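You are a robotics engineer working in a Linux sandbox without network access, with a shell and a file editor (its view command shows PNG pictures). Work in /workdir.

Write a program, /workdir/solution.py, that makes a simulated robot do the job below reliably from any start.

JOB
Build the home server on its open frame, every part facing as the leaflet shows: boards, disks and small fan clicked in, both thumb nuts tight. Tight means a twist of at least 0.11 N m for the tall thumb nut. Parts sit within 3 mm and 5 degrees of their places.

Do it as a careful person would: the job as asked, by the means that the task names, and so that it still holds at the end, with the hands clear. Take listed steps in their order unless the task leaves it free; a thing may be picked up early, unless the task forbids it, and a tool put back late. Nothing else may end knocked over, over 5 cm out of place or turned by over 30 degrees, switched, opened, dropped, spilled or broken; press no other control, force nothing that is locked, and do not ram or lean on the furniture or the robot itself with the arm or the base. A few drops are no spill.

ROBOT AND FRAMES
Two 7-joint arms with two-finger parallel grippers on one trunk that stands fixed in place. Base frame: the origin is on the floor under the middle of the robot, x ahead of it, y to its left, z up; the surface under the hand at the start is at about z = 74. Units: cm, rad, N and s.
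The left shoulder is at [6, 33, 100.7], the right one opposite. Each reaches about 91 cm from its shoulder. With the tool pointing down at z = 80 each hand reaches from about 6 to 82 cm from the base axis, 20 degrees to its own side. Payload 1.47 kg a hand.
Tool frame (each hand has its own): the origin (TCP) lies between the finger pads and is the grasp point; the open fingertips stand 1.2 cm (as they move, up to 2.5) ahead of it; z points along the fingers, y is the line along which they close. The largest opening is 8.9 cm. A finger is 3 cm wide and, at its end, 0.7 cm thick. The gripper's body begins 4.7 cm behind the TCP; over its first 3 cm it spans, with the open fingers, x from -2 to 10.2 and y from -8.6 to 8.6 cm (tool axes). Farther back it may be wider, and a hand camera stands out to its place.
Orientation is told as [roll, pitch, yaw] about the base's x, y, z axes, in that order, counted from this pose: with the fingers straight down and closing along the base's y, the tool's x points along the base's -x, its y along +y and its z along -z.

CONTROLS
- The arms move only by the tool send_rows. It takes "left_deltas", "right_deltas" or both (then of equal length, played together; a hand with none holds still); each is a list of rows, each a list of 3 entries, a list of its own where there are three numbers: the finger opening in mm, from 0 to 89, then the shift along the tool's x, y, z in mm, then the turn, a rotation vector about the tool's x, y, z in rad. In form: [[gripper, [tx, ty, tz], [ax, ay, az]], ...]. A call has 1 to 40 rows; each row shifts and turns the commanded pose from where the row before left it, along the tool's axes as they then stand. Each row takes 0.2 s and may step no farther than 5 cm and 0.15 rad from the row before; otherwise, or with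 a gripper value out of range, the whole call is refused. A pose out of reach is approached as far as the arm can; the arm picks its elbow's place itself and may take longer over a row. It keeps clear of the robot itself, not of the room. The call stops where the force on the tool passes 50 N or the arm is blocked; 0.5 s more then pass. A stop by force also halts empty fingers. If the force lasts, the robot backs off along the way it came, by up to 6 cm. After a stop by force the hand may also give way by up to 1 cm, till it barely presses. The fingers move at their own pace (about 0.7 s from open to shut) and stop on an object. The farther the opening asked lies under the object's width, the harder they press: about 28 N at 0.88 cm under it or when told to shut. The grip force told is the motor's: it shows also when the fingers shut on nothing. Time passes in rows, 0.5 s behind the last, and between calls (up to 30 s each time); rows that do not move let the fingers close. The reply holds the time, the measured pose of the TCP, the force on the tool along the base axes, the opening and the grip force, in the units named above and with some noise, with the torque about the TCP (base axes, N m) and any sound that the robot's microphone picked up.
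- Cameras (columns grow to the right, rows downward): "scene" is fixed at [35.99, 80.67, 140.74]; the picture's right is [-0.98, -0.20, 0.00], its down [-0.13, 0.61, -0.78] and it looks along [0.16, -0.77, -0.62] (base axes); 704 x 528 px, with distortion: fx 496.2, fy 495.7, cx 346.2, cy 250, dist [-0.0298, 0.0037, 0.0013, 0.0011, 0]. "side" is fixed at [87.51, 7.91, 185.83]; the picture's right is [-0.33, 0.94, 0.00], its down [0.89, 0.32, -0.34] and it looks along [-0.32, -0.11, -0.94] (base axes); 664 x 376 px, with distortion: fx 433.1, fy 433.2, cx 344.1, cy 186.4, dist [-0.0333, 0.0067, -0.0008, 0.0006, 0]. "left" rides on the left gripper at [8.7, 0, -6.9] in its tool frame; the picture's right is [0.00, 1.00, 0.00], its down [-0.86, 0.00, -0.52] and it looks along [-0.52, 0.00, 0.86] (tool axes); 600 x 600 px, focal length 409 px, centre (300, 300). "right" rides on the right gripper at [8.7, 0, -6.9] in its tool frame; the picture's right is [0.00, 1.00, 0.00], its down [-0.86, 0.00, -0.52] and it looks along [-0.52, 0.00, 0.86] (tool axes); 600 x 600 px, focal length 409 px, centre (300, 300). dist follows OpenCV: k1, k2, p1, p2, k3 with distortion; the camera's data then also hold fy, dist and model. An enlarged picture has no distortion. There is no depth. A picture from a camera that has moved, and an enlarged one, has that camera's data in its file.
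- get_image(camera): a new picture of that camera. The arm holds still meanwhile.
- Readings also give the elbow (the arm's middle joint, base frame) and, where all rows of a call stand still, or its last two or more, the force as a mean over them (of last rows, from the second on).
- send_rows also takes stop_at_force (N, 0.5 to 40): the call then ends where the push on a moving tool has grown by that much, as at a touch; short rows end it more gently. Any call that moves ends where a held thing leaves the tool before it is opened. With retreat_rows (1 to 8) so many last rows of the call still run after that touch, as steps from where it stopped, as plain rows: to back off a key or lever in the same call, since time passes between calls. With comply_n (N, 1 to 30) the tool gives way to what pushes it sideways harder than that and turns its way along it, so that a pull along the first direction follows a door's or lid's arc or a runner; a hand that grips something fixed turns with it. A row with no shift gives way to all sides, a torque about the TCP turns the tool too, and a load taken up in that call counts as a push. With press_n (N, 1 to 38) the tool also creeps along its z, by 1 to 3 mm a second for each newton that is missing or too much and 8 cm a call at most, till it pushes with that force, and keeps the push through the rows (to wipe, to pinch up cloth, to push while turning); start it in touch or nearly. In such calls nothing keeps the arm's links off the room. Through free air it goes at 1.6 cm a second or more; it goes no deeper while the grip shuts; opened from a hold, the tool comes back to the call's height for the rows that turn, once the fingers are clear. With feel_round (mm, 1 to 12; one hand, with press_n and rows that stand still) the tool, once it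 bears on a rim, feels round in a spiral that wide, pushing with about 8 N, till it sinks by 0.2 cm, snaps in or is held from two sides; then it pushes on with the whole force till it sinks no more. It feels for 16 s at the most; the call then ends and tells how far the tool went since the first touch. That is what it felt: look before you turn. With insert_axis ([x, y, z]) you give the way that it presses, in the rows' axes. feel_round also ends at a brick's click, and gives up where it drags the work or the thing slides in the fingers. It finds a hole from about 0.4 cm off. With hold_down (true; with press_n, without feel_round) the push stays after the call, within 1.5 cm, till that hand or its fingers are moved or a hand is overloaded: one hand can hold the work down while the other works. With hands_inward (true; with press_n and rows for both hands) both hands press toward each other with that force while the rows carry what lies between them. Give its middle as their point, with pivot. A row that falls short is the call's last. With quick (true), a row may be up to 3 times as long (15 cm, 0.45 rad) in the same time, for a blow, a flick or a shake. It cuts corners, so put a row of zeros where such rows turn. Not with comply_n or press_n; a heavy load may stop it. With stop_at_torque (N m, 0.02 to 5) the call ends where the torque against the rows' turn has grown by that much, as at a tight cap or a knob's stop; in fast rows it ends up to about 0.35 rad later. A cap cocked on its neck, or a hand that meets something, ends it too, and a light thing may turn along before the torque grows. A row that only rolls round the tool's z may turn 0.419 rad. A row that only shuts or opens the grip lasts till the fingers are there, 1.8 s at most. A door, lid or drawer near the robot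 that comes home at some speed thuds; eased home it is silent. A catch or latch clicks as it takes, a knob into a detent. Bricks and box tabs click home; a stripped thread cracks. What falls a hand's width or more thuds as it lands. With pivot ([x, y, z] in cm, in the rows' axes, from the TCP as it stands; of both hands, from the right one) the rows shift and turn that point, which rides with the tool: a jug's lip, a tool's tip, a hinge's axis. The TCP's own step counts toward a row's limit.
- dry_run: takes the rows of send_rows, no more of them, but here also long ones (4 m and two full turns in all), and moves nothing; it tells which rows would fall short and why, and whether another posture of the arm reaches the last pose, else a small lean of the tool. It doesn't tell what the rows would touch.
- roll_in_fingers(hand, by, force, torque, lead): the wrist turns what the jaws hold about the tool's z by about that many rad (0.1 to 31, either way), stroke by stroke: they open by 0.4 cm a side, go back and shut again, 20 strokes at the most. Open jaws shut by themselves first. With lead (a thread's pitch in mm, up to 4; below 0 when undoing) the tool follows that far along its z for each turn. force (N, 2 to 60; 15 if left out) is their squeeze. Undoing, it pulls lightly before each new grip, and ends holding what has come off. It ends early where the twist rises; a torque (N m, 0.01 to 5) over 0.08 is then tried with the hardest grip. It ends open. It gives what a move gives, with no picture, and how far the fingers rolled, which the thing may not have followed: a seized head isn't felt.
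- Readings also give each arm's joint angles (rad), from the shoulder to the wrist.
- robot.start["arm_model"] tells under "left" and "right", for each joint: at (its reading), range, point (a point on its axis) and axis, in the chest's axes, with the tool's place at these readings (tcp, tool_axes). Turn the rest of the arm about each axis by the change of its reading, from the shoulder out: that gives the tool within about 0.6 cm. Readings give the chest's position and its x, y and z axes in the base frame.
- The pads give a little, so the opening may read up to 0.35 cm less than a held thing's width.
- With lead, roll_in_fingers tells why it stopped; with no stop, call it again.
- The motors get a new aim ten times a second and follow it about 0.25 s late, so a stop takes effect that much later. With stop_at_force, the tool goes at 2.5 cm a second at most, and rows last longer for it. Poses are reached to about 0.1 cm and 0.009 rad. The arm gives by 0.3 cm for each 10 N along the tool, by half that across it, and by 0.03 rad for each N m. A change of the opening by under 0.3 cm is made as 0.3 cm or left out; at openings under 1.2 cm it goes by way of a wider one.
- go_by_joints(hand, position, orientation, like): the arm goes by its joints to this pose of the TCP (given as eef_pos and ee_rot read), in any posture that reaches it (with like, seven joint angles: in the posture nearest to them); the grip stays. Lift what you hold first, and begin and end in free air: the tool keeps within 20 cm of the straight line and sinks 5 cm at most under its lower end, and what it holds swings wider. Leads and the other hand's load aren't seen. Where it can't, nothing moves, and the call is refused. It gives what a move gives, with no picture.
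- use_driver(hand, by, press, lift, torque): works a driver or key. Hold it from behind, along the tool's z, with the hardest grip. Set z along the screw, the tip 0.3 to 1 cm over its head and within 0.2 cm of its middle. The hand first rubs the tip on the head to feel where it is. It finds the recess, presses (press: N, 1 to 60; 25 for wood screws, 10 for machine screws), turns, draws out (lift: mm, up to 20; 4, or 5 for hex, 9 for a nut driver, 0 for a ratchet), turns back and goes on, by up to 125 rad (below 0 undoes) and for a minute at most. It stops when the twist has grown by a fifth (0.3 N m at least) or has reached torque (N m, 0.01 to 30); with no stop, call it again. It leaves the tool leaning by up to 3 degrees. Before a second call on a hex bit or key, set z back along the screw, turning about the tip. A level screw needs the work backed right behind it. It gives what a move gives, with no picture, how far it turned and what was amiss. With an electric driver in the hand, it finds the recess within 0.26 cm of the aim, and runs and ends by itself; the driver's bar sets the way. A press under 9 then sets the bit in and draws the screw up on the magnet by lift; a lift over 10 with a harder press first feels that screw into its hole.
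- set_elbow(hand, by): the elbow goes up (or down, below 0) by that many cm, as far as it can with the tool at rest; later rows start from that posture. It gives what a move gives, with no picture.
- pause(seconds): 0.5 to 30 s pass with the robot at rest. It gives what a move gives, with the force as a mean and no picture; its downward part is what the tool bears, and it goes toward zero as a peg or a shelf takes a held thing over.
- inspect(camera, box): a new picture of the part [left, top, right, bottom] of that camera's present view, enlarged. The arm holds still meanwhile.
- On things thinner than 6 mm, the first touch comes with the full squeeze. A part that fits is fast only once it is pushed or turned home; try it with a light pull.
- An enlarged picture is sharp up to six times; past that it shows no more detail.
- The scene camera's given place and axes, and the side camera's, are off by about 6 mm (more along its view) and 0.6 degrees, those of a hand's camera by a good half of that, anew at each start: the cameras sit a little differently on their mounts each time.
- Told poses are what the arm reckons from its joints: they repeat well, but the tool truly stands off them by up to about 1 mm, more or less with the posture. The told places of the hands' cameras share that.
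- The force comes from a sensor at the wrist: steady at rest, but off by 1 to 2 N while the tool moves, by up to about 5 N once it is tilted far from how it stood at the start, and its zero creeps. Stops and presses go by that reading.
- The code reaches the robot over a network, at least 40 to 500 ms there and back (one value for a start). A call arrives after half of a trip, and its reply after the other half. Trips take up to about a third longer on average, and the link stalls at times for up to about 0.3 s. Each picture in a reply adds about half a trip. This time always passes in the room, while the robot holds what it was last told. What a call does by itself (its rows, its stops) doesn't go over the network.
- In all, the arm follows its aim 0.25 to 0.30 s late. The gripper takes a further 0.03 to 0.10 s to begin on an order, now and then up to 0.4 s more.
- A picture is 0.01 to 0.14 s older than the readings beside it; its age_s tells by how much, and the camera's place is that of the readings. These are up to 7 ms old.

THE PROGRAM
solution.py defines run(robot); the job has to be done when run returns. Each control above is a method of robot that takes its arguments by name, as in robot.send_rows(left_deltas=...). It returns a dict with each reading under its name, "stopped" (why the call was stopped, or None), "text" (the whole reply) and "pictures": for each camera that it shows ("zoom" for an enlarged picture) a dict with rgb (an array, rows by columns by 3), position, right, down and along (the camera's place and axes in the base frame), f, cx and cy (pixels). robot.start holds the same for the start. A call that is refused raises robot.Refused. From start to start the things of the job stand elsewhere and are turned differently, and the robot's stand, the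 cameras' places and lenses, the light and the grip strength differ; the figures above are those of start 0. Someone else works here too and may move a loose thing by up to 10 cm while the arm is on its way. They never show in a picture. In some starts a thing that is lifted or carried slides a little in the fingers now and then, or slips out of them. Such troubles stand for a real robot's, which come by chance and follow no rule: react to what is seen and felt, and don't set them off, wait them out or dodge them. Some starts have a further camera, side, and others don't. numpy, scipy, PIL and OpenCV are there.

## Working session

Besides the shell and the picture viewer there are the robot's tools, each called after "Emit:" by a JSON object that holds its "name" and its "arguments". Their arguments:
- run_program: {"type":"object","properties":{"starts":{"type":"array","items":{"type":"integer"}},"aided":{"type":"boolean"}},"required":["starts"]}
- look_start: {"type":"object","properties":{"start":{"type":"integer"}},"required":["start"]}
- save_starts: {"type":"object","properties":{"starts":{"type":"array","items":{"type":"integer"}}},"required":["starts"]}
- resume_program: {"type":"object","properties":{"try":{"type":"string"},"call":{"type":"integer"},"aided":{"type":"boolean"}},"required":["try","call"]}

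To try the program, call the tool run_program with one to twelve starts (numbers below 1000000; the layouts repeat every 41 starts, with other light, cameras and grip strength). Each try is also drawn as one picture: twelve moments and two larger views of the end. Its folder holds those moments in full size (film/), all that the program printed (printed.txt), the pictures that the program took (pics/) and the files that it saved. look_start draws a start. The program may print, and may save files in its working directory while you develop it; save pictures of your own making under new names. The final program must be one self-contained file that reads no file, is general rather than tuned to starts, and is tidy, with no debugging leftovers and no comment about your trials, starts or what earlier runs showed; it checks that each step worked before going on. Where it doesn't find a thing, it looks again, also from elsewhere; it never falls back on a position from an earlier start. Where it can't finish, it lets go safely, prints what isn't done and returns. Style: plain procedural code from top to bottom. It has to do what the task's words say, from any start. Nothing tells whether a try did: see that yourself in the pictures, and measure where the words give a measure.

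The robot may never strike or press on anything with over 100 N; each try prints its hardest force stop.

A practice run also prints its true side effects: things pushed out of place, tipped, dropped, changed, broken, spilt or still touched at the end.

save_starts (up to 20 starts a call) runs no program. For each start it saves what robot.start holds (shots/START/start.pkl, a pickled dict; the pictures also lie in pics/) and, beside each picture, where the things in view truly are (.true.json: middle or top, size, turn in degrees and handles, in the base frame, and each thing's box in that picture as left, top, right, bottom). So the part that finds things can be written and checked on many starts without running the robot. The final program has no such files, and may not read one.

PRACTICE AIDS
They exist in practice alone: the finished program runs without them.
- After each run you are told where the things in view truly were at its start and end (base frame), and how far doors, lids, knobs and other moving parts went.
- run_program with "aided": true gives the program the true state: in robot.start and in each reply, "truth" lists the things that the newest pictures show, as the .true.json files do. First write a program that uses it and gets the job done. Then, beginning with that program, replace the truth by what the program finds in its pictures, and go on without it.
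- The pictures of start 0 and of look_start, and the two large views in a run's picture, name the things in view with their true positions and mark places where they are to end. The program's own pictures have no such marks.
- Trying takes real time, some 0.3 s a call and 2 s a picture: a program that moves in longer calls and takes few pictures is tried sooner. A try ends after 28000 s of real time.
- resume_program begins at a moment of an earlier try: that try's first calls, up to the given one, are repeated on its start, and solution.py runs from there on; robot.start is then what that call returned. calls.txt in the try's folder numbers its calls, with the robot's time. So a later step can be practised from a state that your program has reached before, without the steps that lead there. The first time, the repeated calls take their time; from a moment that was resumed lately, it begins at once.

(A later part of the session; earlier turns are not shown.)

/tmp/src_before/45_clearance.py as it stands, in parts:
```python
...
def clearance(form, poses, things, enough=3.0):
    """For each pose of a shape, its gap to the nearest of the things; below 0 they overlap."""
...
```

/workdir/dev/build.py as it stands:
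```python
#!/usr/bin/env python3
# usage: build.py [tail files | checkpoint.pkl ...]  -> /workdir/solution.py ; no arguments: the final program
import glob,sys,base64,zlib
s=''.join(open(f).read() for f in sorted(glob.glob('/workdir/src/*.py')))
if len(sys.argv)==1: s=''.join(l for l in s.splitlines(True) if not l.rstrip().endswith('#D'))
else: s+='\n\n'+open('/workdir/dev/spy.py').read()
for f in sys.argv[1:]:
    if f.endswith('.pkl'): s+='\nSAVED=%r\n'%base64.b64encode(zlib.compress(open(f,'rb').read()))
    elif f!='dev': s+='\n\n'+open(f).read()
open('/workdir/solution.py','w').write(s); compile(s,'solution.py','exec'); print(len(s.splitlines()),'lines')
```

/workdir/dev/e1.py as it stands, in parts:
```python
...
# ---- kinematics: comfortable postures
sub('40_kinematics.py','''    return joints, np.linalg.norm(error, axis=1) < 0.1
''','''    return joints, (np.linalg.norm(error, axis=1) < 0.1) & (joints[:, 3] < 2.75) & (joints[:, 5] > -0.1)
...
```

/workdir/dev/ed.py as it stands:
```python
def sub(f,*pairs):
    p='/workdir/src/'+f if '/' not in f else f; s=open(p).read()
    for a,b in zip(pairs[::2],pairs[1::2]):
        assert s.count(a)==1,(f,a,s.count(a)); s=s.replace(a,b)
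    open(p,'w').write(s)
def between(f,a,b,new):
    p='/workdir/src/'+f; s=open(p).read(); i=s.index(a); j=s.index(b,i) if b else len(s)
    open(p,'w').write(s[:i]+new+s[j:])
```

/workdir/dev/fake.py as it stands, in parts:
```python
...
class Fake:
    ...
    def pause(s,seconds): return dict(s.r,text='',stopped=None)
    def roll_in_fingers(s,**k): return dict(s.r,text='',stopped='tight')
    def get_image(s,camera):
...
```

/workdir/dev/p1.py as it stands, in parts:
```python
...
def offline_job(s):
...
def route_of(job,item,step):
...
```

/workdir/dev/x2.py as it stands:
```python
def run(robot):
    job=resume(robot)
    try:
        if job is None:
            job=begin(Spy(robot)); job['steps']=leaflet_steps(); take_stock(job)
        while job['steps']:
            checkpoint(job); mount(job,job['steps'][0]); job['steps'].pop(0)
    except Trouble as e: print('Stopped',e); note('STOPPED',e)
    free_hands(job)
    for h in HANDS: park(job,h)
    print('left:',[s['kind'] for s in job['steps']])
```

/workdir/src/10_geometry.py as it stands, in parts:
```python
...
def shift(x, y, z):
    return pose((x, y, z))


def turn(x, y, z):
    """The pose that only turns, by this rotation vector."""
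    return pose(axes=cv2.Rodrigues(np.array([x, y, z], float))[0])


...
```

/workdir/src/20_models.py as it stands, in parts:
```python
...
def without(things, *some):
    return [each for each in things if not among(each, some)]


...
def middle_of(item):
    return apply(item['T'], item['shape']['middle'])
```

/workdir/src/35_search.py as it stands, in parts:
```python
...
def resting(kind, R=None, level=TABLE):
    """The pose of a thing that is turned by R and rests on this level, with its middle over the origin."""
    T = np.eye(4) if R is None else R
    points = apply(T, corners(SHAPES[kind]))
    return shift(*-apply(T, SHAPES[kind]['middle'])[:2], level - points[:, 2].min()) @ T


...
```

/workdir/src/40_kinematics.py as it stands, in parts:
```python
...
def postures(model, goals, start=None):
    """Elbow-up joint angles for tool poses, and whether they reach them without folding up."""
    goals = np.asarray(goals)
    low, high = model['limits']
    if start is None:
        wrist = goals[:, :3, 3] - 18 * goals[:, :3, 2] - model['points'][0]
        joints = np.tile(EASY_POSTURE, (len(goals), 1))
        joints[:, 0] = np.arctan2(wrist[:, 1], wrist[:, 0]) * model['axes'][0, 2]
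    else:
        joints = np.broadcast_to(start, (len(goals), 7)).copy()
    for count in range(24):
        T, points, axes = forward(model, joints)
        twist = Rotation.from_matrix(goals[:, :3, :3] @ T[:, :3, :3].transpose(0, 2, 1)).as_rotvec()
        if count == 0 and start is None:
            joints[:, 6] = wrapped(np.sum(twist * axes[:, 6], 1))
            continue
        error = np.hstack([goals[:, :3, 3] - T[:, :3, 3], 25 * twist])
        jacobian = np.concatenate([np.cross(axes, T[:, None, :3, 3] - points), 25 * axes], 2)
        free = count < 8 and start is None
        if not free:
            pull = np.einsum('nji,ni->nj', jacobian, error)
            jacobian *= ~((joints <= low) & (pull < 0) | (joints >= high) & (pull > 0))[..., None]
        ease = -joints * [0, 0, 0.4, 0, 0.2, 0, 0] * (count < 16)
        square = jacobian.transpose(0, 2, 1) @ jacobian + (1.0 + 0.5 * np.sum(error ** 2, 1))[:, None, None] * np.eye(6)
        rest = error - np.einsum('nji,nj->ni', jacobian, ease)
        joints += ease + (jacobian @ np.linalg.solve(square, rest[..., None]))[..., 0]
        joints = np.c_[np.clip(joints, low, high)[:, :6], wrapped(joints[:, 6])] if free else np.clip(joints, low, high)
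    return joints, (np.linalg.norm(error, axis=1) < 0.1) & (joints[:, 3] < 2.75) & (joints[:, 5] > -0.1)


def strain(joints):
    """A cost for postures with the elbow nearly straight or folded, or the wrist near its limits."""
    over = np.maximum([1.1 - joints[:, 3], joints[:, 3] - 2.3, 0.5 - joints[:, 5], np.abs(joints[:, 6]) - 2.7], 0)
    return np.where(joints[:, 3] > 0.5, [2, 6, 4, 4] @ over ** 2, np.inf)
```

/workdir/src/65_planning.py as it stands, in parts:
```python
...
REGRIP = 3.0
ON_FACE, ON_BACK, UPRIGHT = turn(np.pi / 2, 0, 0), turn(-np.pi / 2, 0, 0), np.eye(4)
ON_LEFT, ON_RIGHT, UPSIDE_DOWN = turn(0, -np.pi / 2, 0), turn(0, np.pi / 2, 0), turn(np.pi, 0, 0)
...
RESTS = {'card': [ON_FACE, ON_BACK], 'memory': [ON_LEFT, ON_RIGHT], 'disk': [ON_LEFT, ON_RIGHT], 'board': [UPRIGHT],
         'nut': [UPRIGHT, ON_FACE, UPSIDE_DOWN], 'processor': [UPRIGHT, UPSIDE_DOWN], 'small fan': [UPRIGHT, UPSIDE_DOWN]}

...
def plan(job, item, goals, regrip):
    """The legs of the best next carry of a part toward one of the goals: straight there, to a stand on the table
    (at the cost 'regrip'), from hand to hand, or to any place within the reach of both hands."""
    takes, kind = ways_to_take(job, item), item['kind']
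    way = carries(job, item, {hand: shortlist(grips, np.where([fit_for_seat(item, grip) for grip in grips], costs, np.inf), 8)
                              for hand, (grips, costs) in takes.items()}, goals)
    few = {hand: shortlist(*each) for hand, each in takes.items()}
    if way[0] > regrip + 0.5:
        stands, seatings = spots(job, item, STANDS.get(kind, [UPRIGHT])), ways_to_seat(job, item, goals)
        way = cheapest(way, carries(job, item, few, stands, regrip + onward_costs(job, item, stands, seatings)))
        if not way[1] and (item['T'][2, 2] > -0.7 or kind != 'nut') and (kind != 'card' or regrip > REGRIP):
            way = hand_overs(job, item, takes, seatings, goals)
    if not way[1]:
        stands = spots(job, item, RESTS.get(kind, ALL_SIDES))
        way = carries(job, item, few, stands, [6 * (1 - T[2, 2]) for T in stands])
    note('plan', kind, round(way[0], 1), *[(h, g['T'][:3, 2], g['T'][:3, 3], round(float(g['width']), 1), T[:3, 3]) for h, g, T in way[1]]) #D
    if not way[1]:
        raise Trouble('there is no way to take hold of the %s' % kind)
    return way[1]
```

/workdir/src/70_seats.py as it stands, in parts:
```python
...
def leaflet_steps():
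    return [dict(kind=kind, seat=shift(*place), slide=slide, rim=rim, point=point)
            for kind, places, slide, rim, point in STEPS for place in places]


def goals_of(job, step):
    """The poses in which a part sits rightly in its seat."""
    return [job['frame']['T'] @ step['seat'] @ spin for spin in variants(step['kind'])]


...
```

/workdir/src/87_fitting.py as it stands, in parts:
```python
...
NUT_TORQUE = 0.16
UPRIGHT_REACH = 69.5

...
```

```bash
cd /workdir/dev && python3 - <<'EOF'
from ed import *
sub('40_kinematics.py'," & (joints[:, 3] < 2.75) & (joints[:, 5] > -0.1)"," & (joints[:, 5] > -0.1)","joints[:, 3] - 2.3,","joints[:, 3] - 2.4,"," without folding up."," with the wrist not bent back.")
sub('87_fitting.py',"UPRIGHT_REACH = 69.5","UPRIGHT_REACH = 70.0")
EOF
cat > p3.py <<'EOF'
from p1 import *
rng=np.random.default_rng(1)
for s in map(int,sys.argv[1:]):
  for kind,R in [('memory',ON_LEFT),('disk',ON_RIGHT),('processor',UPSIDE_DOWN),('small fan',UPSIDE_DOWN),('cooler',ON_LEFT),('cooler',UPSIDE_DOWN),('power supply',ON_LEFT),('large fan',ON_FACE),('nut',UPSIDE_DOWN)]:
    job,fr=offline_job(s); t0=time.time()
    for step in leaflet_steps():
        item=[w for w in job['loose'] if w['kind']==step['kind']][0]; job['loose']=without(job['loose'],item)
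        if step['kind']==kind: break
        item['T']=goals_of(job,step)[0]
    while True:
        item['T']=shift(rng.uniform(job['table'][0]+5,68),rng.uniform(-45,45),0)@turn(0,0,rng.uniform(0,6.3))@resting(kind,R)
        if clearance(item['shape'],item['T'],without(job['things'],item))[0]>1.5: break
    p=middle_of(item)
    print(s,kind,p.round(),route_of(job,item,step),round(time.time()-t0),flush=True)
EOF
(python3 p3.py 0 1 > /tmp/a.txt 2>&1 &) ; python3 p3.py 2 3 > /tmp/b.txt 2>&1; sleep 15; cat /tmp/a.txt /tmp/b.txt
```

```text
0 memory [49. 26. 74.] :L0/47R47/0 9
0 disk [67. 20. 74.] :L0/45R45/15 5
0 processor [41. 13. 74.] :R0/90L90/0 6
0 small fan [43. 29. 75.] :L15/79R79/15 11
0 cooler [64. 34. 77.] :L0/45R45/0 6
0 cooler [60. 30. 76.] :L15/80R80/15 10
0 power supply [40. 16. 76.] :R0/45L45/30 7
0 large fan [63. 35. 75.] :L30/60:L15/15 4
0 nut [46. 24. 76.] :L:L:L:L:L:LONG 55
1 memory [57. 31. 74.] :L0/47R47/0 5
1 disk [ 64. -34.  74.] :R0/45L45/15 4
1 processor [54. 42. 74.] :L0/90R90/0 4
1 small fan [42. 42. 75.] :L30/73R73/15 7
1 cooler [64. 39. 77.] :L15/45R45/15 6
1 cooler [ 51. -43.  76.] :R0/90L90/0 6
1 power supply [ 63. -39.  76.] :R0/45L45/30 5
1 large fan [58. 40. 75.] :L30/60:L 4
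1 nut [ 61. -39.  76.] :R:L:L:L:L:LONG 57
2 memory [57. 41. 74.] :L0/45R45/15 4
2 disk [47. 23. 74.] :R0/45L45/15 7
2 processor [67. 20. 74.] :L0/90R90/0 3
2 small fan [47.  3. 75.] :R15/79L79/15 10
2 cooler [48. 13. 77.] :R0/45L45/0 9
2 cooler [50. 29. 76.] :L15/79R79/15 6
2 power supply [65. 34. 76.] :R45/56L56/30 6
2 large fan [62. 30. 75.] :L30/60:L15/15 3
2 nut [51. 13. 76.] :L:L:L:L:L:LONG 50
3 memory [61. 35. 74.] :L0/45R45/15 5
3 disk [ 62. -39.  74.] :R0/45L45/15 4
3 processor [ 31. -21.  74.] :L0/90R90/0 3
3 small fan [34. 12. 75.] :L15/74R74/30 10
3 cooler [ 33. -22.  77.] :L0/45R45/0 12
3 cooler [ 42. -17.  76.] :L15/80R80/15 11
3 power supply [38. 44. 76.] :L15/49R49/30 6
3 large fan [49. 42. 75.] :L30/60:L 4
3 nut [ 64. -43.  76.] :R:R:R:R:R:LONG 50
```

```bash
cd /workdir/dev && python3 - <<'EOF'
from ed import *
sub('65_planning.py',"'nut': [UPRIGHT, ON_FACE, UPSIDE_DOWN],","'nut': [UPRIGHT, ON_FACE],","if not way[1] and (item['T'][2, 2] > -0.7 or kind != 'nut') and (kind != 'card' or regrip > REGRIP):","if not way[1] and kind not in ('nut', 'card'):")
sub('/workdir/dev/fake.py',"stopped='tight')","stopped='torque')")
EOF
cat > f1.py <<'EOF'
# runs the built dev program on the stand-in, with perception stubbed.  usage: f1.py start[:kind:REST]
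import os; os.makedirs('/tmp/f%d'%os.getpid(),exist_ok=True); os.chdir('/tmp/f%d'%os.getpid())
import sys; sys.path.insert(0,'/workdir/dev')
from p1 import offline_job,Fake,np
G={}; exec(compile(open('/workdir/solution.py').read(),'solution.py','exec'),G)
for a in sys.argv[1:]:
    n,*lying=a.split(':'); n=int(n)
    oj,fr=offline_job(n)
    if lying:
        it=[w for w in oj['loose'] if w['kind']==lying[0]][0]; it['T']=G['shift'](62,45,0)@G['resting'](lying[0],G[lying[1]])
    class F(Fake):
        def send_rows(s,**k):
            job=G['JOB']
            if k.get('stop_at_force') in(5,4) and len(k.get('left_deltas',k.get('right_deltas')))>7:
                for h in('left','right'):
                    if h+'_deltas' in k and abs(np.linalg.norm(k[h+'_deltas'][0][1])-1.3)<.25: k[h+'_deltas']=k[h+'_deltas'][:-4]
            r=Fake.send_rows(s,**k)
            for h in('left','right'):
                if job[h]['held']: s.r[h+'_gripper_width']=r[h+'_gripper_width']=job[h]['width']
                elif G.get('W') and G['W'][0]==h: s.r[h+'_gripper_width']=r[h+'_gripper_width']=max(r[h+'_gripper_width'],G['W'][1])
            if k.get('press_n',0)>20: r['text']='heard: snap'
            return r
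    def stock(job): job.update({k:oj[k] for k in('things','bare','table','bounds','loose','frame')}); G['JOB']=job
    def fit(item,*a,**k): item['seen']=99; return 1.0
    th=G.setdefault('th',G['take_hold'])
    def hold(job,hand,item,grip,*ap):
        G['W']=(hand,G['as_held'](grip)['width']); th(job,hand,item,grip,*ap); G['W']=None
    G.update(take_stock=stock,fit=fit,take_hold=hold,snap=lambda *a:0,find_things=lambda *a:0,keep_views=lambda *a:0)
    G['run'](F(n)); os.system('grep -E "TROUBLE|PULL" log.txt; tail -1 log.txt; rm log.txt')
EOF
python3 build.py dev/x2.py 2>/dev/null || (cd .. && python3 dev/build.py dev/x2.py); (timeout 550 python3 f1.py 2 10 8 > /tmp/a.txt 2>&1 &) ; timeout 500 python3 f1.py 1:memory:ON_LEFT 13 16 > /tmp/b.txt 2>&1; sleep 15; cat /tmp/a.txt /tmp/b.txt | cut -c1-200 | tail -50
```

```text
1875 lines
155 202 PULL right [-2.99  1.49  0.  ] [4.1  9.3  4.53] [-0.5   0.   -0.87] 3.2
400 550 SEATED large fan 1.0 99 (0.00 0.00 0.00 | 0.0 0.0 0.0)
554 201 PULL left [-1.12  0.33  0.  ] [3.8  8.99 4.56] [ 0.    0.5  -0.87] 1.0999999999999996
823 581 SEATED large fan 1.0 99 (0.00 0.00 0.00 | 0.0 0.0 0.0)
380 529 SEATED large fan 1.0 99 (0.00 0.00 0.00 | 0.0 0.0 -0.0)
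561 241 PULL right [-3.35  1.24  0.  ] [3.8  8.99 4.56] [ 0.    0.5  -0.87] 1.0999999999999996
801 570 SEATED large fan 1.0 99 (0.00 0.00 0.00 | 0.0 0.0 -0.0)
960 209 PULL right [-3.08  1.35  0.  ] [4.1  9.3  4.53] [-0.5  -0.   -0.87] 3.2
1209 562 SEATED large fan 1.0 99 (0.00 0.00 0.00 | 0.0 0.0 -0.0)
left: []
left: []
left: []
```

Emit:
{"name": "run_program", "arguments": {"starts": [0,2,3,4,5,7,8,10,13,16,20,26]}}

```text
start 0: the program ran to its end; ended at 1226 s after 460 calls; force stops 0; side effects: none; picture: runs/014_start0/film.png
truly, at the start (base frame, cm): open computer frame middle [60.1, -3.7, 75.7], turned -96.0 degrees; processor middle [44.5, 24.9, 75.3], turned -73.0 degrees; copper cooler middle [46.0, 41.1, 75.8], turned -18.0 degrees; large case fan middle [59.1, -41.2, 78.0], turned -99.0 degrees; large case fan middle [55.7, -30.5, 78.0], turned -93.0 degrees; power supply middle [78.6, -30.5, 78.1], turned -126.0 degrees; motherboard middle [62.9, 25.5, 77.0], turned -92.0 degrees; small orange fan middle [35.0, 34.8, 74.7], turned -29.0 degrees; tall thumb nut middle [36.3, 21.6, 74.8], turned -79.0 degrees; tall thumb nut middle [42.6, 2.4, 74.8], turned -57.0 degrees; red memory stick middle [44.7, -25.2, 76.3], turned -89.0 degrees; blue disk middle [44.9, -37.8, 78.1], turned -89.0 degrees; red memory stick middle [44.8, -29.4, 76.3], turned -89.0 degrees; blue disk middle [45.0, -42.0, 78.1], turned -89.0 degrees; network card middle [54.8, -55.8, 74.7], turned -150.0 degrees; slotted parts holder middle [44.9, -33.6, 75.2], turned -89.0 degrees
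truly, at the end (base frame, cm): open computer frame middle [60.1, -3.7, 75.7], turned -96.0 degrees; processor middle [60.8, 2.0, 76.5], turned -97.0 degrees; copper cooler middle [60.8, 2.0, 78.6], turned 84.0 degrees; large case fan middle [70.5, 5.2, 78.8], turned 83.0 degrees; large case fan middle [69.4, -4.7, 78.8], turned -96.0 degrees; power supply middle [56.1, -17.2, 78.9], turned -96.0 degrees; motherboard middle [58.5, 1.5, 77.3], turned -96.0 degrees; small orange fan middle [60.8, 2.0, 80.7], turned -97.0 degrees; tall thumb nut middle [56.5, 2.5, 79.6], turned -107.0 degrees; tall thumb nut middle [65.0, 1.6, 79.6], turned -12.0 degrees; red memory stick middle [59.2, -3.3, 77.6], turned 84.0 degrees; blue disk middle [56.7, -12.2, 78.3], turned 84.0 degrees; red memory stick middle [58.9, -5.7, 77.6], turned -96.0 degrees; blue disk middle [57.0, -9.4, 78.3], turned 84.0 degrees; network card middle [52.1, 3.8, 79.2], turned -96.0 degrees; slotted parts holder middle [44.9, -33.6, 75.2], turned -89.0 degrees
left: []

start 2: the program ran to its end; ended at 2280 s after 917 calls; force stops 0; side effects: none; picture: runs/014_start2/film.png
truly, at the start (base frame, cm): open computer frame middle [66.5, -5.0, 75.7], turned -90.0 degrees; processor middle [47.1, 14.1, 75.3], turned -86.0 degrees; copper cooler middle [48.6, 27.4, 75.8], turned -98.0 degrees; large case fan middle [70.3, -39.6, 78.0], turned -96.0 degrees; large case fan middle [80.8, -41.4, 78.0], turned -99.0 degrees; power supply middle [76.8, -31.2, 78.1], turned -90.0 degrees; motherboard middle [61.7, 42.5, 75.7], turned 100.0 degrees; small orange fan middle [46.3, 42.0, 74.7], turned 17.0 degrees; tall thumb nut middle [52.5, 19.6, 74.8], turned 148.0 degrees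; tall thumb nut middle [48.2, -7.2, 74.8], turned -23.0 degrees; red memory stick middle [55.0, -25.7, 76.3], turned -84.0 degrees; blue disk middle [56.2, -38.2, 78.1], turned -84.0 degrees; red memory stick middle [55.4, -29.9, 76.3], turned -84.0 degrees; blue disk middle [56.7, -42.4, 78.1], turned -84.0 degrees; network card middle [72.0, -54.5, 74.7], turned 107.0 degrees; slotted parts holder middle [55.8, -34.0, 75.2], turned -84.0 degrees
truly, at the end (base frame, cm): open computer frame middle [63.9, -4.7, 75.7], turned -93.0 degrees; processor middle [64.2, 1.1, 76.5], turned -92.0 degrees; copper cooler middle [64.3, 1.2, 78.6], turned 88.0 degrees; large case fan middle [73.2, -5.1, 78.8], turned -93.0 degrees; large case fan middle [73.7, 5.0, 78.8], turned -93.0 degrees; power supply middle [60.8, -18.3, 78.9], turned -93.0 degrees; motherboard middle [62.0, 0.4, 77.3], turned -92.0 degrees; small orange fan middle [64.3, 1.2, 80.7], turned -92.0 degrees; tall thumb nut middle [59.9, 1.3, 79.6], turned -172.0 degrees; tall thumb nut middle [68.5, 1.0, 79.6], turned 42.0 degrees; red memory stick middle [62.9, -6.7, 77.6], turned -93.0 degrees; blue disk middle [61.1, -13.3, 78.3], turned -93.0 degrees; red memory stick middle [63.0, -4.3, 77.6], turned 88.0 degrees; blue disk middle [61.2, -10.5, 78.3], turned -93.0 degrees; network card middle [55.4, 2.3, 79.2], turned -92.0 degrees; slotted parts holder middle [55.8, -34.0, 75.2], turned -84.0 degrees
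Mishap: the cooler does not go into its place.
Mishap: the cooler slipped out of the fingers.
Mishap: the nut cannot be brought to its place.
Mishap: the card did not click.
Mishap: the large fan does not go into its place.
Mishap: the large fan slipped out of the fingers.
left: []

start 3: the program ran to its end; ended at 1167 s after 516 calls; force stops 0; side effects: none; picture: runs/014_start3/film.png
truly, at the start (base frame, cm): open computer frame middle [51.4, 9.5, 75.7], turned -95.0 degrees; processor middle [38.7, 38.5, 75.3], turned -75.0 degrees; copper cooler middle [30.2, 42.1, 75.8], turned 161.0 degrees; large case fan middle [53.7, -26.5, 78.0], turned -94.0 degrees; large case fan middle [67.6, -22.2, 78.0], turned -114.0 degrees; power supply middle [71.2, 3.8, 78.1], turned 28.0 degrees; motherboard middle [55.7, 52.1, 76.9], turned -18.0 degrees; small orange fan middle [39.1, 45.9, 74.7], turned 88.0 degrees; tall thumb nut middle [35.2, 14.4, 74.8], turned -34.0 degrees; tall thumb nut middle [50.8, 34.6, 74.8], turned 91.0 degrees; red memory stick middle [38.0, -12.5, 76.3], turned -85.0 degrees; blue disk middle [39.0, -25.0, 78.1], turned -85.0 degrees; red memory stick middle [38.3, -16.6, 76.3], turned -85.0 degrees; blue disk middle [39.4, -29.1, 78.1], turned -85.0 degrees; network card middle [51.4, -39.2, 74.7], turned -175.0 degrees; pink foam pad middle [55.2, 44.3, 74.7], turned -93.0 degrees
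truly, at the end (base frame, cm): open computer frame middle [51.4, 9.5, 75.7], turned -95.0 degrees; processor middle [51.9, 15.3, 76.5], turned -94.0 degrees; copper cooler middle [51.9, 15.4, 78.6], turned 85.0 degrees; large case fan middle [53.7, -26.5, 78.0], turned -94.0 degrees; large case fan middle [67.6, -22.2, 78.0], turned -114.0 degrees; power supply middle [71.2, 3.8, 78.1], turned 28.0 degrees; motherboard middle [49.6, 14.7, 77.3], turned -95.0 degrees; small orange fan middle [39.1, 45.9, 74.7], turned 88.0 degrees; tall thumb nut middle [47.6, 15.7, 79.6], turned -105.0 degrees; tall thumb nut middle [50.5, 34.7, 74.8], turned 91.0 degrees; red memory stick middle [50.5, 9.9, 77.6], turned -94.0 degrees; blue disk middle [39.0, -25.0, 78.1], turned -85.0 degrees; red memory stick middle [50.3, 7.5, 77.6], turned 85.0 degrees; blue disk middle [39.4, -29.2, 78.1], turned -85.0 degrees; network card middle [51.4, -39.2, 74.7], turned -175.0 degrees; black foam pad middle [38.7, 38.5, 74.5], turned -75.0 degrees
Mishap: the left arm did not get through (None).
Mishap: the left arm did not get through (None).
Mishap: the left arm did not get through (None).
Mishap: the left arm did not get through (None).
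Mishap: the left arm did not get through (None).
Mishap: the left arm did not get through (None).
Stopped the nut could not be fitted
left: ['nut', 'small fan', 'card', 'disk', 'disk', 'power supply', 'large fan', 'large fan']

start 4: the program ran to its end; ended at 2223 s after 826 calls; force stops 1, the hardest at 50 N; side effects: none; picture: runs/014_start4/film.png
truly, at the start (base frame, cm): open computer frame middle [69.4, 14.0, 75.7], turned -97.0 degrees; processor middle [47.3, 36.2, 75.3], turned -91.0 degrees; copper cooler middle [49.8, 48.6, 75.8], turned -97.0 degrees; large case fan middle [63.1, -20.1, 78.0], turned -119.0 degrees; large case fan middle [78.6, -21.6, 78.0], turned -70.0 degrees; power supply middle [87.7, -16.7, 78.1], turned 13.0 degrees; motherboard middle [71.6, 55.2, 76.5], turned 24.0 degrees; small orange fan middle [55.3, 63.9, 74.7], turned 128.0 degrees; tall thumb nut middle [43.5, 17.1, 74.8], turned -37.0 degrees; tall thumb nut middle [52.0, 55.6, 74.8], turned -138.0 degrees; red memory stick middle [50.5, -8.9, 76.3], turned -91.0 degrees; blue disk middle [50.2, -21.5, 78.1], turned -91.0 degrees; red memory stick middle [50.4, -13.1, 76.3], turned -91.0 degrees; blue disk middle [50.1, -25.7, 78.1], turned -91.0 degrees; network card middle [48.8, 5.7, 74.7], turned 96.0 degrees; slotted parts holder middle [50.3, -17.3, 75.2], turned -91.0 degrees
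truly, at the end (base frame, cm): open computer frame middle [69.4, 14.0, 75.7], turned -97.0 degrees; processor middle [70.2, 19.7, 76.5], turned -97.0 degrees; copper cooler middle [70.2, 19.7, 78.6], turned 83.0 degrees; large case fan middle [63.1, -20.1, 78.0], turned -119.0 degrees; large case fan middle [78.6, -21.6, 78.0], turned -70.0 degrees; power supply middle [97.6, -14.5, 76.0], turned 10.0 degrees; motherboard middle [67.9, 19.2, 77.3], turned -97.0 degrees; small orange fan middle [70.2, 19.7, 80.7], turned -7.0 degrees; tall thumb nut middle [65.9, 20.3, 79.6], turned -111.0 degrees; tall thumb nut middle [74.4, 19.2, 79.6], turned 8.0 degrees; red memory stick middle [68.5, 14.4, 77.6], turned 83.0 degrees; blue disk middle [65.8, 5.6, 78.3], turned -97.0 degrees; red memory stick middle [68.1, 12.0, 77.6], turned -97.0 degrees; blue disk middle [66.2, 8.4, 78.3], turned 83.0 degrees; network card middle [61.5, 21.6, 79.2], turned -97.0 degrees; black foam pad middle [47.3, 36.1, 74.5], turned -91.0 degrees
Mishap: the nut slipped out of the fingers.
Mishap: the disk does not go into its place.
Mishap: the disk does not go into its place.
Mishap: the disk slipped out of the fingers.
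Mishap: the power supply slipped out of the fingers.
Mishap: there is no way to take hold of the power supply.
Mishap: there is no way to take hold of the power supply.
Mishap: there is no way to take hold of the power supply.
Mishap: the power supply is not to be seen.
Mishap: there is no way to take hold of the power supply.
Stopped the power supply could not be fitted
left: ['power supply', 'large fan', 'large fan']

start 5: the program ran to its end; ended at 1056 s after 473 calls; force stops 1, the hardest at 56 N; side effects: none; picture: runs/014_start5/film.png
truly, at the start (base frame, cm): open computer frame middle [50.8, 4.0, 75.7], turned -90.0 degrees; processor middle [32.6, 17.9, 75.3], turned -113.0 degrees; copper cooler middle [36.4, 36.4, 75.8], turned -94.0 degrees; large case fan middle [50.0, -26.0, 78.0], turned -72.0 degrees; large case fan middle [67.2, -25.5, 78.0], turned -117.0 degrees; power supply middle [72.0, -7.9, 78.1], turned 163.0 degrees; motherboard middle [55.8, 42.7, 77.1], turned 133.0 degrees; small orange fan middle [39.3, 51.4, 74.7], turned 7.0 degrees; tall thumb nut middle [36.6, 1.9, 74.8], turned 179.0 degrees; tall thumb nut middle [33.5, 9.3, 74.8], turned -175.0 degrees; red memory stick middle [35.7, -17.1, 76.3], turned -88.0 degrees; blue disk middle [36.2, -29.6, 78.1], turned -88.0 degrees; red memory stick middle [35.8, -21.3, 76.3], turned -88.0 degrees; blue disk middle [36.4, -33.8, 78.1], turned -88.0 degrees; network card middle [56.2, -40.0, 74.7], turned 70.0 degrees; slotted parts holder middle [36.0, -25.4, 75.2], turned -88.0 degrees
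truly, at the end (base frame, cm): open computer frame middle [50.8, 4.0, 75.7], turned -90.0 degrees; processor middle [50.8, 9.8, 76.5], turned -90.0 degrees; copper cooler middle [36.4, 36.4, 75.8], turned -94.0 degrees; large case fan middle [50.0, -26.0, 78.0], turned -72.0 degrees; large case fan middle [67.2, -25.5, 78.0], turned -117.0 degrees; power supply middle [72.0, -7.9, 78.1], turned 163.0 degrees; motherboard middle [48.6, 9.0, 77.3], turned -90.0 degrees; small orange fan middle [39.3, 51.4, 74.7], turned 7.0 degrees; tall thumb nut middle [36.6, 1.9, 74.8], turned 179.0 degrees; tall thumb nut middle [33.5, 9.3, 74.8], turned -175.0 degrees; red memory stick middle [49.4, 0.0, 75.9], turned 90.0 degrees; blue disk middle [36.2, -29.7, 78.1], turned -88.0 degrees; red memory stick middle [49.8, 4.3, 77.6], turned -90.0 degrees; blue disk middle [36.4, -33.9, 78.1], turned -88.0 degrees; network card middle [56.2, -40.0, 74.7], turned 70.0 degrees; slotted parts holder middle [36.0, -25.5, 75.2], turned -88.0 degrees
Mishap: the memory did not click.
Mishap: the memory did not click.
Mishap: the memory did not click.
Mishap: the memory did not click.
Mishap: the memory did not click.
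Mishap: the memory did not click.
Stopped the memory could not be fitted
left: ['memory', 'cooler', 'nut', 'nut', 'small fan', 'card', 'disk', 'disk', 'power supply', 'large fan', 'large fan']

start 7: the program ran to its end; ended at 1295 s after 490 calls; force stops 0; side effects: none; picture: runs/014_start7/film.png
truly, at the start (base frame, cm): open computer frame middle [51.5, 5.0, 75.7], turned -90.0 degrees; processor middle [30.5, 27.3, 75.3], turned -74.0 degrees; copper cooler middle [40.1, 34.9, 75.8], turned -89.0 degrees; large case fan middle [53.9, -29.7, 78.0], turned -75.0 degrees; large case fan middle [70.1, -19.4, 78.0], turned -56.0 degrees; power supply middle [70.1, -5.7, 78.1], turned -152.0 degrees; motherboard middle [57.9, 33.2, 77.1], turned 97.0 degrees; small orange fan middle [41.7, 45.4, 74.7], turned 92.0 degrees; tall thumb nut middle [38.8, 53.3, 74.8], turned 135.0 degrees; tall thumb nut middle [35.2, 15.6, 74.8], turned 13.0 degrees; red memory stick middle [38.5, -19.1, 76.3], turned -95.0 degrees; blue disk middle [37.4, -31.7, 78.1], turned -95.0 degrees; red memory stick middle [38.2, -23.3, 76.3], turned -95.0 degrees; blue disk middle [37.1, -35.8, 78.1], turned -95.0 degrees; network card middle [54.8, -18.6, 74.7], turned 58.0 degrees; slotted parts holder middle [37.8, -27.5, 75.2], turned -95.0 degrees
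truly, at the end (base frame, cm): open computer frame middle [51.5, 5.0, 75.7], turned -90.0 degrees; processor middle [51.4, 10.8, 76.5], turned -90.0 degrees; copper cooler middle [51.5, 10.9, 78.6], turned -90.0 degrees; large case fan middle [53.9, -29.7, 78.0], turned -75.0 degrees; large case fan middle [70.1, -19.4, 78.0], turned -56.0 degrees; power supply middle [70.1, -5.7, 78.1], turned -152.0 degrees; motherboard middle [49.3, 10.0, 77.3], turned -90.0 degrees; small orange fan middle [51.5, 10.9, 80.7], turned 90.0 degrees; tall thumb nut middle [47.2, 10.8, 79.6], turned -99.0 degrees; tall thumb nut middle [55.8, 10.8, 79.6], turned -101.0 degrees; red memory stick middle [50.5, 2.9, 77.6], turned 90.0 degrees; blue disk middle [37.4, -31.8, 78.1], turned -95.0 degrees; red memory stick middle [50.5, 5.3, 77.6], turned 90.0 degrees; blue disk middle [37.0, -36.0, 78.1], turned -95.0 degrees; network card middle [42.7, 11.6, 79.2], turned -90.0 degrees; black foam pad middle [30.5, 27.3, 74.5], turned -74.0 degrees
Mishap: there is no clear way for the left arm.
Mishap: there is no clear way for the left arm.
Mishap: there is no clear way for the left arm.
Mishap: there is no clear way for the left arm.
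Mishap: there is no clear way for the left arm.
Mishap: there is no clear way for the left arm.
Stopped the disk could not be fitted
left: ['disk', 'disk', 'power supply', 'large fan', 'large fan']

start 8: the program ran to its end; ended at 2436 s after 1103 calls; force stops 1, the hardest at 84 N; side effects: none; picture: runs/014_start8/film.png
truly, at the start (base frame, cm): open computer frame middle [60.1, 17.5, 75.7], turned 96.0 degrees; processor middle [37.9, 36.6, 75.3], turned -72.0 degrees; copper cooler middle [36.2, 46.3, 75.8], turned -125.0 degrees; large case fan middle [61.9, -8.8, 78.0], turned -105.0 degrees; large case fan middle [73.2, -13.1, 78.0], turned -69.0 degrees; power supply middle [42.3, 12.5, 78.1], turned 178.0 degrees; motherboard middle [59.1, 51.6, 77.1], turned 120.0 degrees; small orange fan middle [40.4, 28.9, 74.7], turned -42.0 degrees; tall thumb nut middle [37.4, -4.5, 74.8], turned 26.0 degrees; tall thumb nut middle [40.0, 58.2, 74.8], turned -58.0 degrees; red memory stick middle [45.0, -12.0, 76.3], turned -101.0 degrees; blue disk middle [42.6, -24.4, 78.1], turned -101.0 degrees; red memory stick middle [44.2, -16.2, 76.3], turned -101.0 degrees; blue disk middle [41.8, -28.5, 78.1], turned -101.0 degrees; network card middle [51.0, -25.3, 75.2], turned -114.0 degrees; pink foam pad middle [54.9, 44.9, 74.7], turned -114.0 degrees
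truly, at the end (base frame, cm): open computer frame middle [60.0, 17.5, 75.7], turned 96.0 degrees; processor middle [60.7, 11.7, 76.5], turned 96.0 degrees; copper cooler middle [60.7, 11.8, 78.6], turned -85.0 degrees; large case fan middle [50.8, 16.5, 78.8], turned 96.0 degrees; large case fan middle [51.9, 6.6, 78.8], turned -84.0 degrees; power supply middle [61.0, 31.5, 78.9], turned 96.0 degrees; motherboard middle [62.8, 12.8, 77.3], turned 96.0 degrees; small orange fan middle [60.7, 11.8, 80.7], turned -174.0 degrees; tall thumb nut middle [64.9, 12.2, 79.6], turned 86.0 degrees; tall thumb nut middle [56.4, 11.3, 79.6], turned 87.0 degrees; red memory stick middle [61.1, 17.3, 77.6], turned 96.0 degrees; blue disk middle [61.6, 26.5, 78.3], turned -84.0 degrees; red memory stick middle [60.8, 19.7, 77.6], turned -84.0 degrees; blue disk middle [61.9, 23.8, 78.3], turned 96.0 degrees; network card middle [69.5, 11.9, 79.2], turned 96.0 degrees; black foam pad middle [37.8, 36.7, 74.5], turned -72.0 degrees
Mishap: the memory did not click.
Mishap: the card cannot be brought to its place.
Mishap: the card cannot be brought to its place.
Mishap: the right arm did not get through (None).
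Mishap: the card cannot be brought to its place.
Mishap: the fingers touched something on their way to the card.
Mishap: the disk is not to be seen.
left: []

start 10: the program ran to its end; ended at 593 s after 253 calls; force stops 0; side effects: none; picture: runs/014_start10/film.png
truly, at the start (base frame, cm): open computer frame middle [69.6, 7.2, 75.7], turned -85.0 degrees; processor middle [47.5, 22.3, 75.3], turned -98.0 degrees; copper cooler middle [50.4, 35.6, 75.8], turned -80.0 degrees; large case fan middle [69.3, -33.6, 78.0], turned -116.0 degrees; large case fan middle [88.8, -15.6, 78.0], turned -89.0 degrees; power supply middle [91.8, -31.3, 78.1], turned -172.0 degrees; motherboard middle [73.1, 48.3, 75.7], turned 87.0 degrees; small orange fan middle [46.3, 46.6, 74.7], turned -106.0 degrees; tall thumb nut middle [45.6, 5.6, 74.8], turned -91.0 degrees; tall thumb nut middle [50.3, -9.2, 74.8], turned -29.0 degrees; red memory stick middle [52.5, -16.4, 76.3], turned -96.0 degrees; blue disk middle [51.2, -28.9, 78.1], turned -96.0 degrees; red memory stick middle [52.1, -20.6, 76.3], turned -96.0 degrees; blue disk middle [50.8, -33.1, 78.1], turned -96.0 degrees; network card middle [76.2, -14.2, 74.7], turned 179.0 degrees; pink foam pad middle [65.8, 33.7, 74.7], turned -101.0 degrees
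truly, at the end (base frame, cm): open computer frame middle [69.6, 7.2, 75.7], turned -85.0 degrees; processor middle [65.5, 13.2, 77.9], turned -61.0 degrees; copper cooler middle [50.4, 35.6, 75.8], turned -80.0 degrees; large case fan middle [69.3, -33.6, 78.0], turned -116.0 degrees; large case fan middle [88.8, -15.6, 78.0], turned -89.0 degrees; power supply middle [91.8, -31.3, 78.1], turned -172.0 degrees; motherboard middle [67.0, 12.0, 77.3], turned -85.0 degrees; small orange fan middle [46.3, 46.6, 74.7], turned -106.0 degrees; tall thumb nut middle [45.6, 5.6, 74.8], turned -91.0 degrees; tall thumb nut middle [50.3, -9.2, 74.8], turned -29.0 degrees; red memory stick middle [52.5, -16.4, 76.3], turned -96.0 degrees; blue disk middle [51.2, -28.9, 78.1], turned -96.0 degrees; red memory stick middle [52.1, -20.6, 76.3], turned -96.0 degrees; blue disk middle [50.8, -33.1, 78.1], turned -96.0 degrees; network card middle [76.2, -14.2, 74.7], turned 179.0 degrees; black foam pad middle [47.5, 22.3, 74.5], turned -98.0 degrees
Mishap: the processor slipped out of the fingers.
Mishap: the processor is not to be seen.
Mishap: the processor is not to be seen.
Mishap: the processor is not to be seen.
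Mishap: the processor is not to be seen.
Mishap: the processor is not where it was.
Stopped the processor could not be fitted
left: ['processor', 'memory', 'memory', 'cooler', 'nut', 'nut', 'small fan', 'card', 'disk', 'disk', 'power supply', 'large fan', 'large fan']

start 13: the program ran to its end; ended at 1235 s after 566 calls; force stops 0; side effects: none; picture: runs/014_start13/film.png
truly, at the start (base frame, cm): open computer frame middle [70.2, 1.8, 75.7], turned -86.0 degrees; processor middle [49.1, 17.4, 75.3], turned -58.0 degrees; copper cooler middle [53.4, 30.0, 75.8], turned -104.0 degrees; large case fan middle [68.5, -32.6, 78.0], turned -62.0 degrees; large case fan middle [76.8, -38.6, 78.0], turned -75.0 degrees; power supply middle [74.2, -23.2, 78.1], turned 79.0 degrees; motherboard middle [74.2, 30.3, 77.1], turned 85.0 degrees; small orange fan middle [51.6, 45.6, 74.7], turned 59.0 degrees; tall thumb nut middle [53.1, 36.5, 74.8], turned -98.0 degrees; tall thumb nut middle [45.9, -3.5, 74.8], turned -174.0 degrees; red memory stick middle [52.4, -24.7, 76.3], turned -86.0 degrees; blue disk middle [53.3, -37.2, 78.1], turned -86.0 degrees; red memory stick middle [52.7, -28.9, 76.3], turned -86.0 degrees; blue disk middle [53.6, -41.4, 78.1], turned -86.0 degrees; network card middle [48.6, -33.1, 77.9], turned 13.0 degrees; slotted parts holder middle [53.0, -33.0, 75.2], turned -86.0 degrees
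truly, at the end (base frame, cm): open computer frame middle [70.1, 1.8, 75.7], turned -86.0 degrees; processor middle [69.6, 7.5, 76.5], turned -86.0 degrees; copper cooler middle [53.4, 30.0, 75.8], turned -104.0 degrees; large case fan middle [68.5, -32.6, 78.0], turned -62.0 degrees; large case fan middle [76.8, -38.6, 78.0], turned -75.0 degrees; power supply middle [74.2, -23.2, 78.1], turned 79.0 degrees; motherboard middle [67.5, 6.6, 77.3], turned -86.0 degrees; small orange fan middle [51.6, 45.6, 74.7], turned 59.0 degrees; tall thumb nut middle [53.1, 36.5, 74.8], turned -98.0 degrees; tall thumb nut middle [45.9, -3.5, 74.8], turned -174.0 degrees; red memory stick middle [69.3, 0.1, 77.6], turned -86.0 degrees; blue disk middle [53.2, -37.2, 78.1], turned -86.0 degrees; red memory stick middle [69.1, 2.0, 77.6], turned -86.0 degrees; blue disk middle [53.6, -41.4, 78.1], turned -86.0 degrees; network card middle [48.5, -33.1, 77.9], turned 13.0 degrees; slotted parts holder middle [52.9, -33.0, 75.2], turned -86.0 degrees
Mishap: the processor slipped out of the fingers.
Mishap: the memory does not go into its place.
Mishap: the memory did not click.
Mishap: the memory did not click.
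Mishap: the memory did not click.
Mishap: the memory did not click.
Mishap: the memory did not click.
Mishap: there is no way to take hold of the memory.
Stopped the memory could not be fitted
left: ['memory', 'cooler', 'nut', 'nut', 'small fan', 'card', 'disk', 'disk', 'power supply', 'large fan', 'large fan']

start 16: the program ran to its end; ended at 725 s after 324 calls; force stops 0; side effects: none; picture: runs/014_start16/film.png
truly, at the start (base frame, cm): open computer frame middle [67.0, -1.1, 75.7], turned -100.0 degrees; processor middle [46.8, 16.8, 75.3], turned -98.0 degrees; copper cooler middle [47.5, 31.2, 75.8], turned -76.0 degrees; large case fan middle [64.6, -34.8, 78.0], turned -90.0 degrees; large case fan middle [71.7, -34.9, 78.0], turned -105.0 degrees; power supply middle [72.7, -24.4, 78.1], turned -97.0 degrees; motherboard middle [67.1, 32.6, 77.1], turned 55.0 degrees; small orange fan middle [57.0, 51.4, 74.7], turned -176.0 degrees; tall thumb nut middle [48.0, 9.4, 74.8], turned 90.0 degrees; tall thumb nut middle [50.4, -6.5, 74.8], turned -106.0 degrees; red memory stick middle [52.9, -23.1, 76.3], turned -89.0 degrees; blue disk middle [53.1, -35.7, 78.1], turned -89.0 degrees; red memory stick middle [53.0, -27.3, 76.3], turned -89.0 degrees; blue disk middle [53.2, -39.9, 78.1], turned -89.0 degrees; network card middle [84.7, -40.0, 74.7], turned 121.0 degrees; slotted parts holder middle [53.0, -31.5, 75.2], turned -89.0 degrees
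truly, at the end (base frame, cm): open computer frame middle [67.0, -1.1, 75.7], turned -100.0 degrees; processor middle [68.0, 4.6, 76.5], turned -100.0 degrees; copper cooler middle [47.5, 31.2, 75.8], turned -76.0 degrees; large case fan middle [64.6, -34.8, 78.0], turned -90.0 degrees; large case fan middle [71.7, -34.9, 78.0], turned -105.0 degrees; power supply middle [72.7, -24.4, 78.1], turned -97.0 degrees; motherboard middle [65.7, 4.2, 77.3], turned -100.0 degrees; small orange fan middle [57.0, 51.4, 74.7], turned -176.0 degrees; tall thumb nut middle [48.0, 9.4, 74.8], turned 90.0 degrees; tall thumb nut middle [50.4, -6.5, 74.8], turned -106.0 degrees; red memory stick middle [66.1, -0.6, 77.6], turned 80.0 degrees; blue disk middle [53.1, -35.7, 78.1], turned -89.0 degrees; red memory stick middle [65.7, -2.8, 77.6], turned 80.0 degrees; blue disk middle [53.2, -39.9, 78.1], turned -89.0 degrees; network card middle [84.7, -40.0, 74.7], turned 121.0 degrees; slotted parts holder middle [53.0, -31.5, 75.2], turned -89.0 degrees
Mishap: the memory did not click.
Mishap: there is no way to take hold of the memory.
Mishap: there is no way to take hold of the memory.
Mishap: there is no way to take hold of the memory.
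Mishap: there is no way to take hold of the memory.
Mishap: there is no way to take hold of the memory.
Stopped the memory could not be fitted
left: ['memory', 'cooler', 'nut', 'nut', 'small fan', 'card', 'disk', 'disk', 'power supply', 'large fan', 'large fan']

start 20: the program ran to its end; ended at 770 s after 356 calls; force stops 2, the hardest at 89 N; side effects: none; picture: runs/014_start20/film.png
truly, at the start (base frame, cm): open computer frame middle [61.0, -0.6, 75.7], turned 94.0 degrees; processor middle [48.2, 20.9, 75.3], turned -75.0 degrees; copper cooler middle [39.2, 2.2, 75.8], turned -151.0 degrees; large case fan middle [59.1, -37.5, 78.0], turned -102.0 degrees; large case fan middle [71.9, -25.4, 78.0], turned -106.0 degrees; power supply middle [65.3, -46.9, 78.1], turned -80.0 degrees; motherboard middle [57.8, 46.0, 76.4], turned -110.0 degrees; small orange fan middle [49.2, 29.7, 74.7], turned -177.0 degrees; tall thumb nut middle [41.6, 13.4, 74.8], turned 166.0 degrees; tall thumb nut middle [40.1, -10.6, 74.8], turned 34.0 degrees; red memory stick middle [42.4, -25.3, 76.3], turned -97.0 degrees; blue disk middle [41.0, -37.8, 78.1], turned -97.0 degrees; red memory stick middle [41.9, -29.5, 76.3], turned -97.0 degrees; blue disk middle [40.5, -42.0, 78.1], turned -97.0 degrees; network card middle [41.4, -33.7, 77.9], turned -7.0 degrees; slotted parts holder middle [41.4, -33.6, 75.2], turned -97.0 degrees
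truly, at the end (base frame, cm): open computer frame middle [60.9, -0.6, 75.7], turned 94.0 degrees; processor middle [61.4, -6.5, 76.5], turned 94.0 degrees; copper cooler middle [39.2, 2.2, 75.8], turned -151.0 degrees; large case fan middle [59.1, -37.5, 78.0], turned -102.0 degrees; large case fan middle [71.9, -25.4, 78.0], turned -106.0 degrees; power supply middle [65.3, -46.9, 78.1], turned -80.0 degrees; motherboard middle [63.5, -5.5, 77.3], turned 94.0 degrees; small orange fan middle [49.2, 29.7, 74.7], turned -177.0 degrees; tall thumb nut middle [41.6, 13.4, 74.8], turned 166.0 degrees; tall thumb nut middle [40.1, -10.6, 74.8], turned 34.0 degrees; red memory stick middle [61.8, 3.1, 76.1], turned -86.0 degrees; blue disk middle [40.9, -37.9, 78.1], turned -97.0 degrees; red memory stick middle [41.9, -29.6, 76.3], turned -97.0 degrees; blue disk middle [40.4, -42.1, 78.1], turned -97.0 degrees; network card middle [41.4, -33.7, 77.9], turned -7.0 degrees; slotted parts holder middle [41.4, -33.7, 75.2], turned -97.0 degrees
Mishap: the board does not sit as it should.
Mishap: the memory did not click.
Mishap: there is no way to take hold of the memory.
Mishap: there is no way to take hold of the memory.
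Mishap: there is no way to take hold of the memory.
Mishap: there is no way to take hold of the memory.
Mishap: there is no way to take hold of the memory.
Stopped the memory could not be fitted
left: ['memory', 'memory', 'cooler', 'nut', 'nut', 'small fan', 'card', 'disk', 'disk', 'power supply', 'large fan', 'large fan']

start 26: the program ran to its end; ended at 1089 s after 472 calls; force stops 0; side effects: none; picture: runs/014_start26/film.png
truly, at the start (base frame, cm): open computer frame middle [60.5, 7.4, 75.7], turned -86.0 degrees; processor middle [45.8, 36.6, 75.3], turned -76.0 degrees; copper cooler middle [42.0, 23.4, 75.8], turned 7.0 degrees; large case fan middle [62.4, -27.4, 78.0], turned -72.0 degrees; large case fan middle [76.7, -24.1, 78.0], turned -103.0 degrees; power supply middle [84.1, -16.2, 78.1], turned 9.0 degrees; motherboard middle [67.8, 47.2, 77.1], turned 75.0 degrees; small orange fan middle [52.5, 50.9, 74.7], turned 176.0 degrees; tall thumb nut middle [61.6, 31.3, 74.8], turned -28.0 degrees; tall thumb nut middle [53.0, 42.4, 74.8], turned -18.0 degrees; red memory stick middle [48.3, -13.3, 76.3], turned -90.0 degrees; blue disk middle [48.2, -25.9, 78.1], turned -90.0 degrees; red memory stick middle [48.3, -17.5, 76.3], turned -90.0 degrees; blue disk middle [48.2, -30.1, 78.1], turned -90.0 degrees; network card middle [56.2, -40.1, 74.7], turned 5.0 degrees; slotted parts holder middle [48.2, -21.7, 75.2], turned -90.0 degrees
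truly, at the end (base frame, cm): open computer frame middle [60.5, 7.4, 75.7], turned -86.0 degrees; processor middle [60.2, 13.2, 76.5], turned -86.0 degrees; copper cooler middle [60.1, 13.2, 78.6], turned -86.0 degrees; large case fan middle [69.9, 8.1, 78.8], turned -86.0 degrees; large case fan middle [69.2, 18.0, 78.8], turned -86.0 degrees; power supply middle [58.9, -6.5, 78.9], turned -86.0 degrees; motherboard middle [58.0, 12.3, 77.3], turned -86.0 degrees; small orange fan middle [60.1, 13.2, 80.7], turned -177.0 degrees; tall thumb nut middle [55.9, 13.0, 79.6], turned -101.0 degrees; tall thumb nut middle [64.5, 13.5, 79.6], turned -96.0 degrees; red memory stick middle [59.5, 7.7, 77.6], turned -86.0 degrees; blue disk middle [58.6, -1.5, 78.3], turned -86.0 degrees; red memory stick middle [59.7, 5.3, 77.6], turned 94.0 degrees; blue disk middle [58.4, 1.3, 78.3], turned 94.0 degrees; network card middle [51.3, 13.4, 79.2], turned -86.0 degrees; black foam pad middle [45.8, 36.6, 74.5], turned -76.0 degrees
left: []
```

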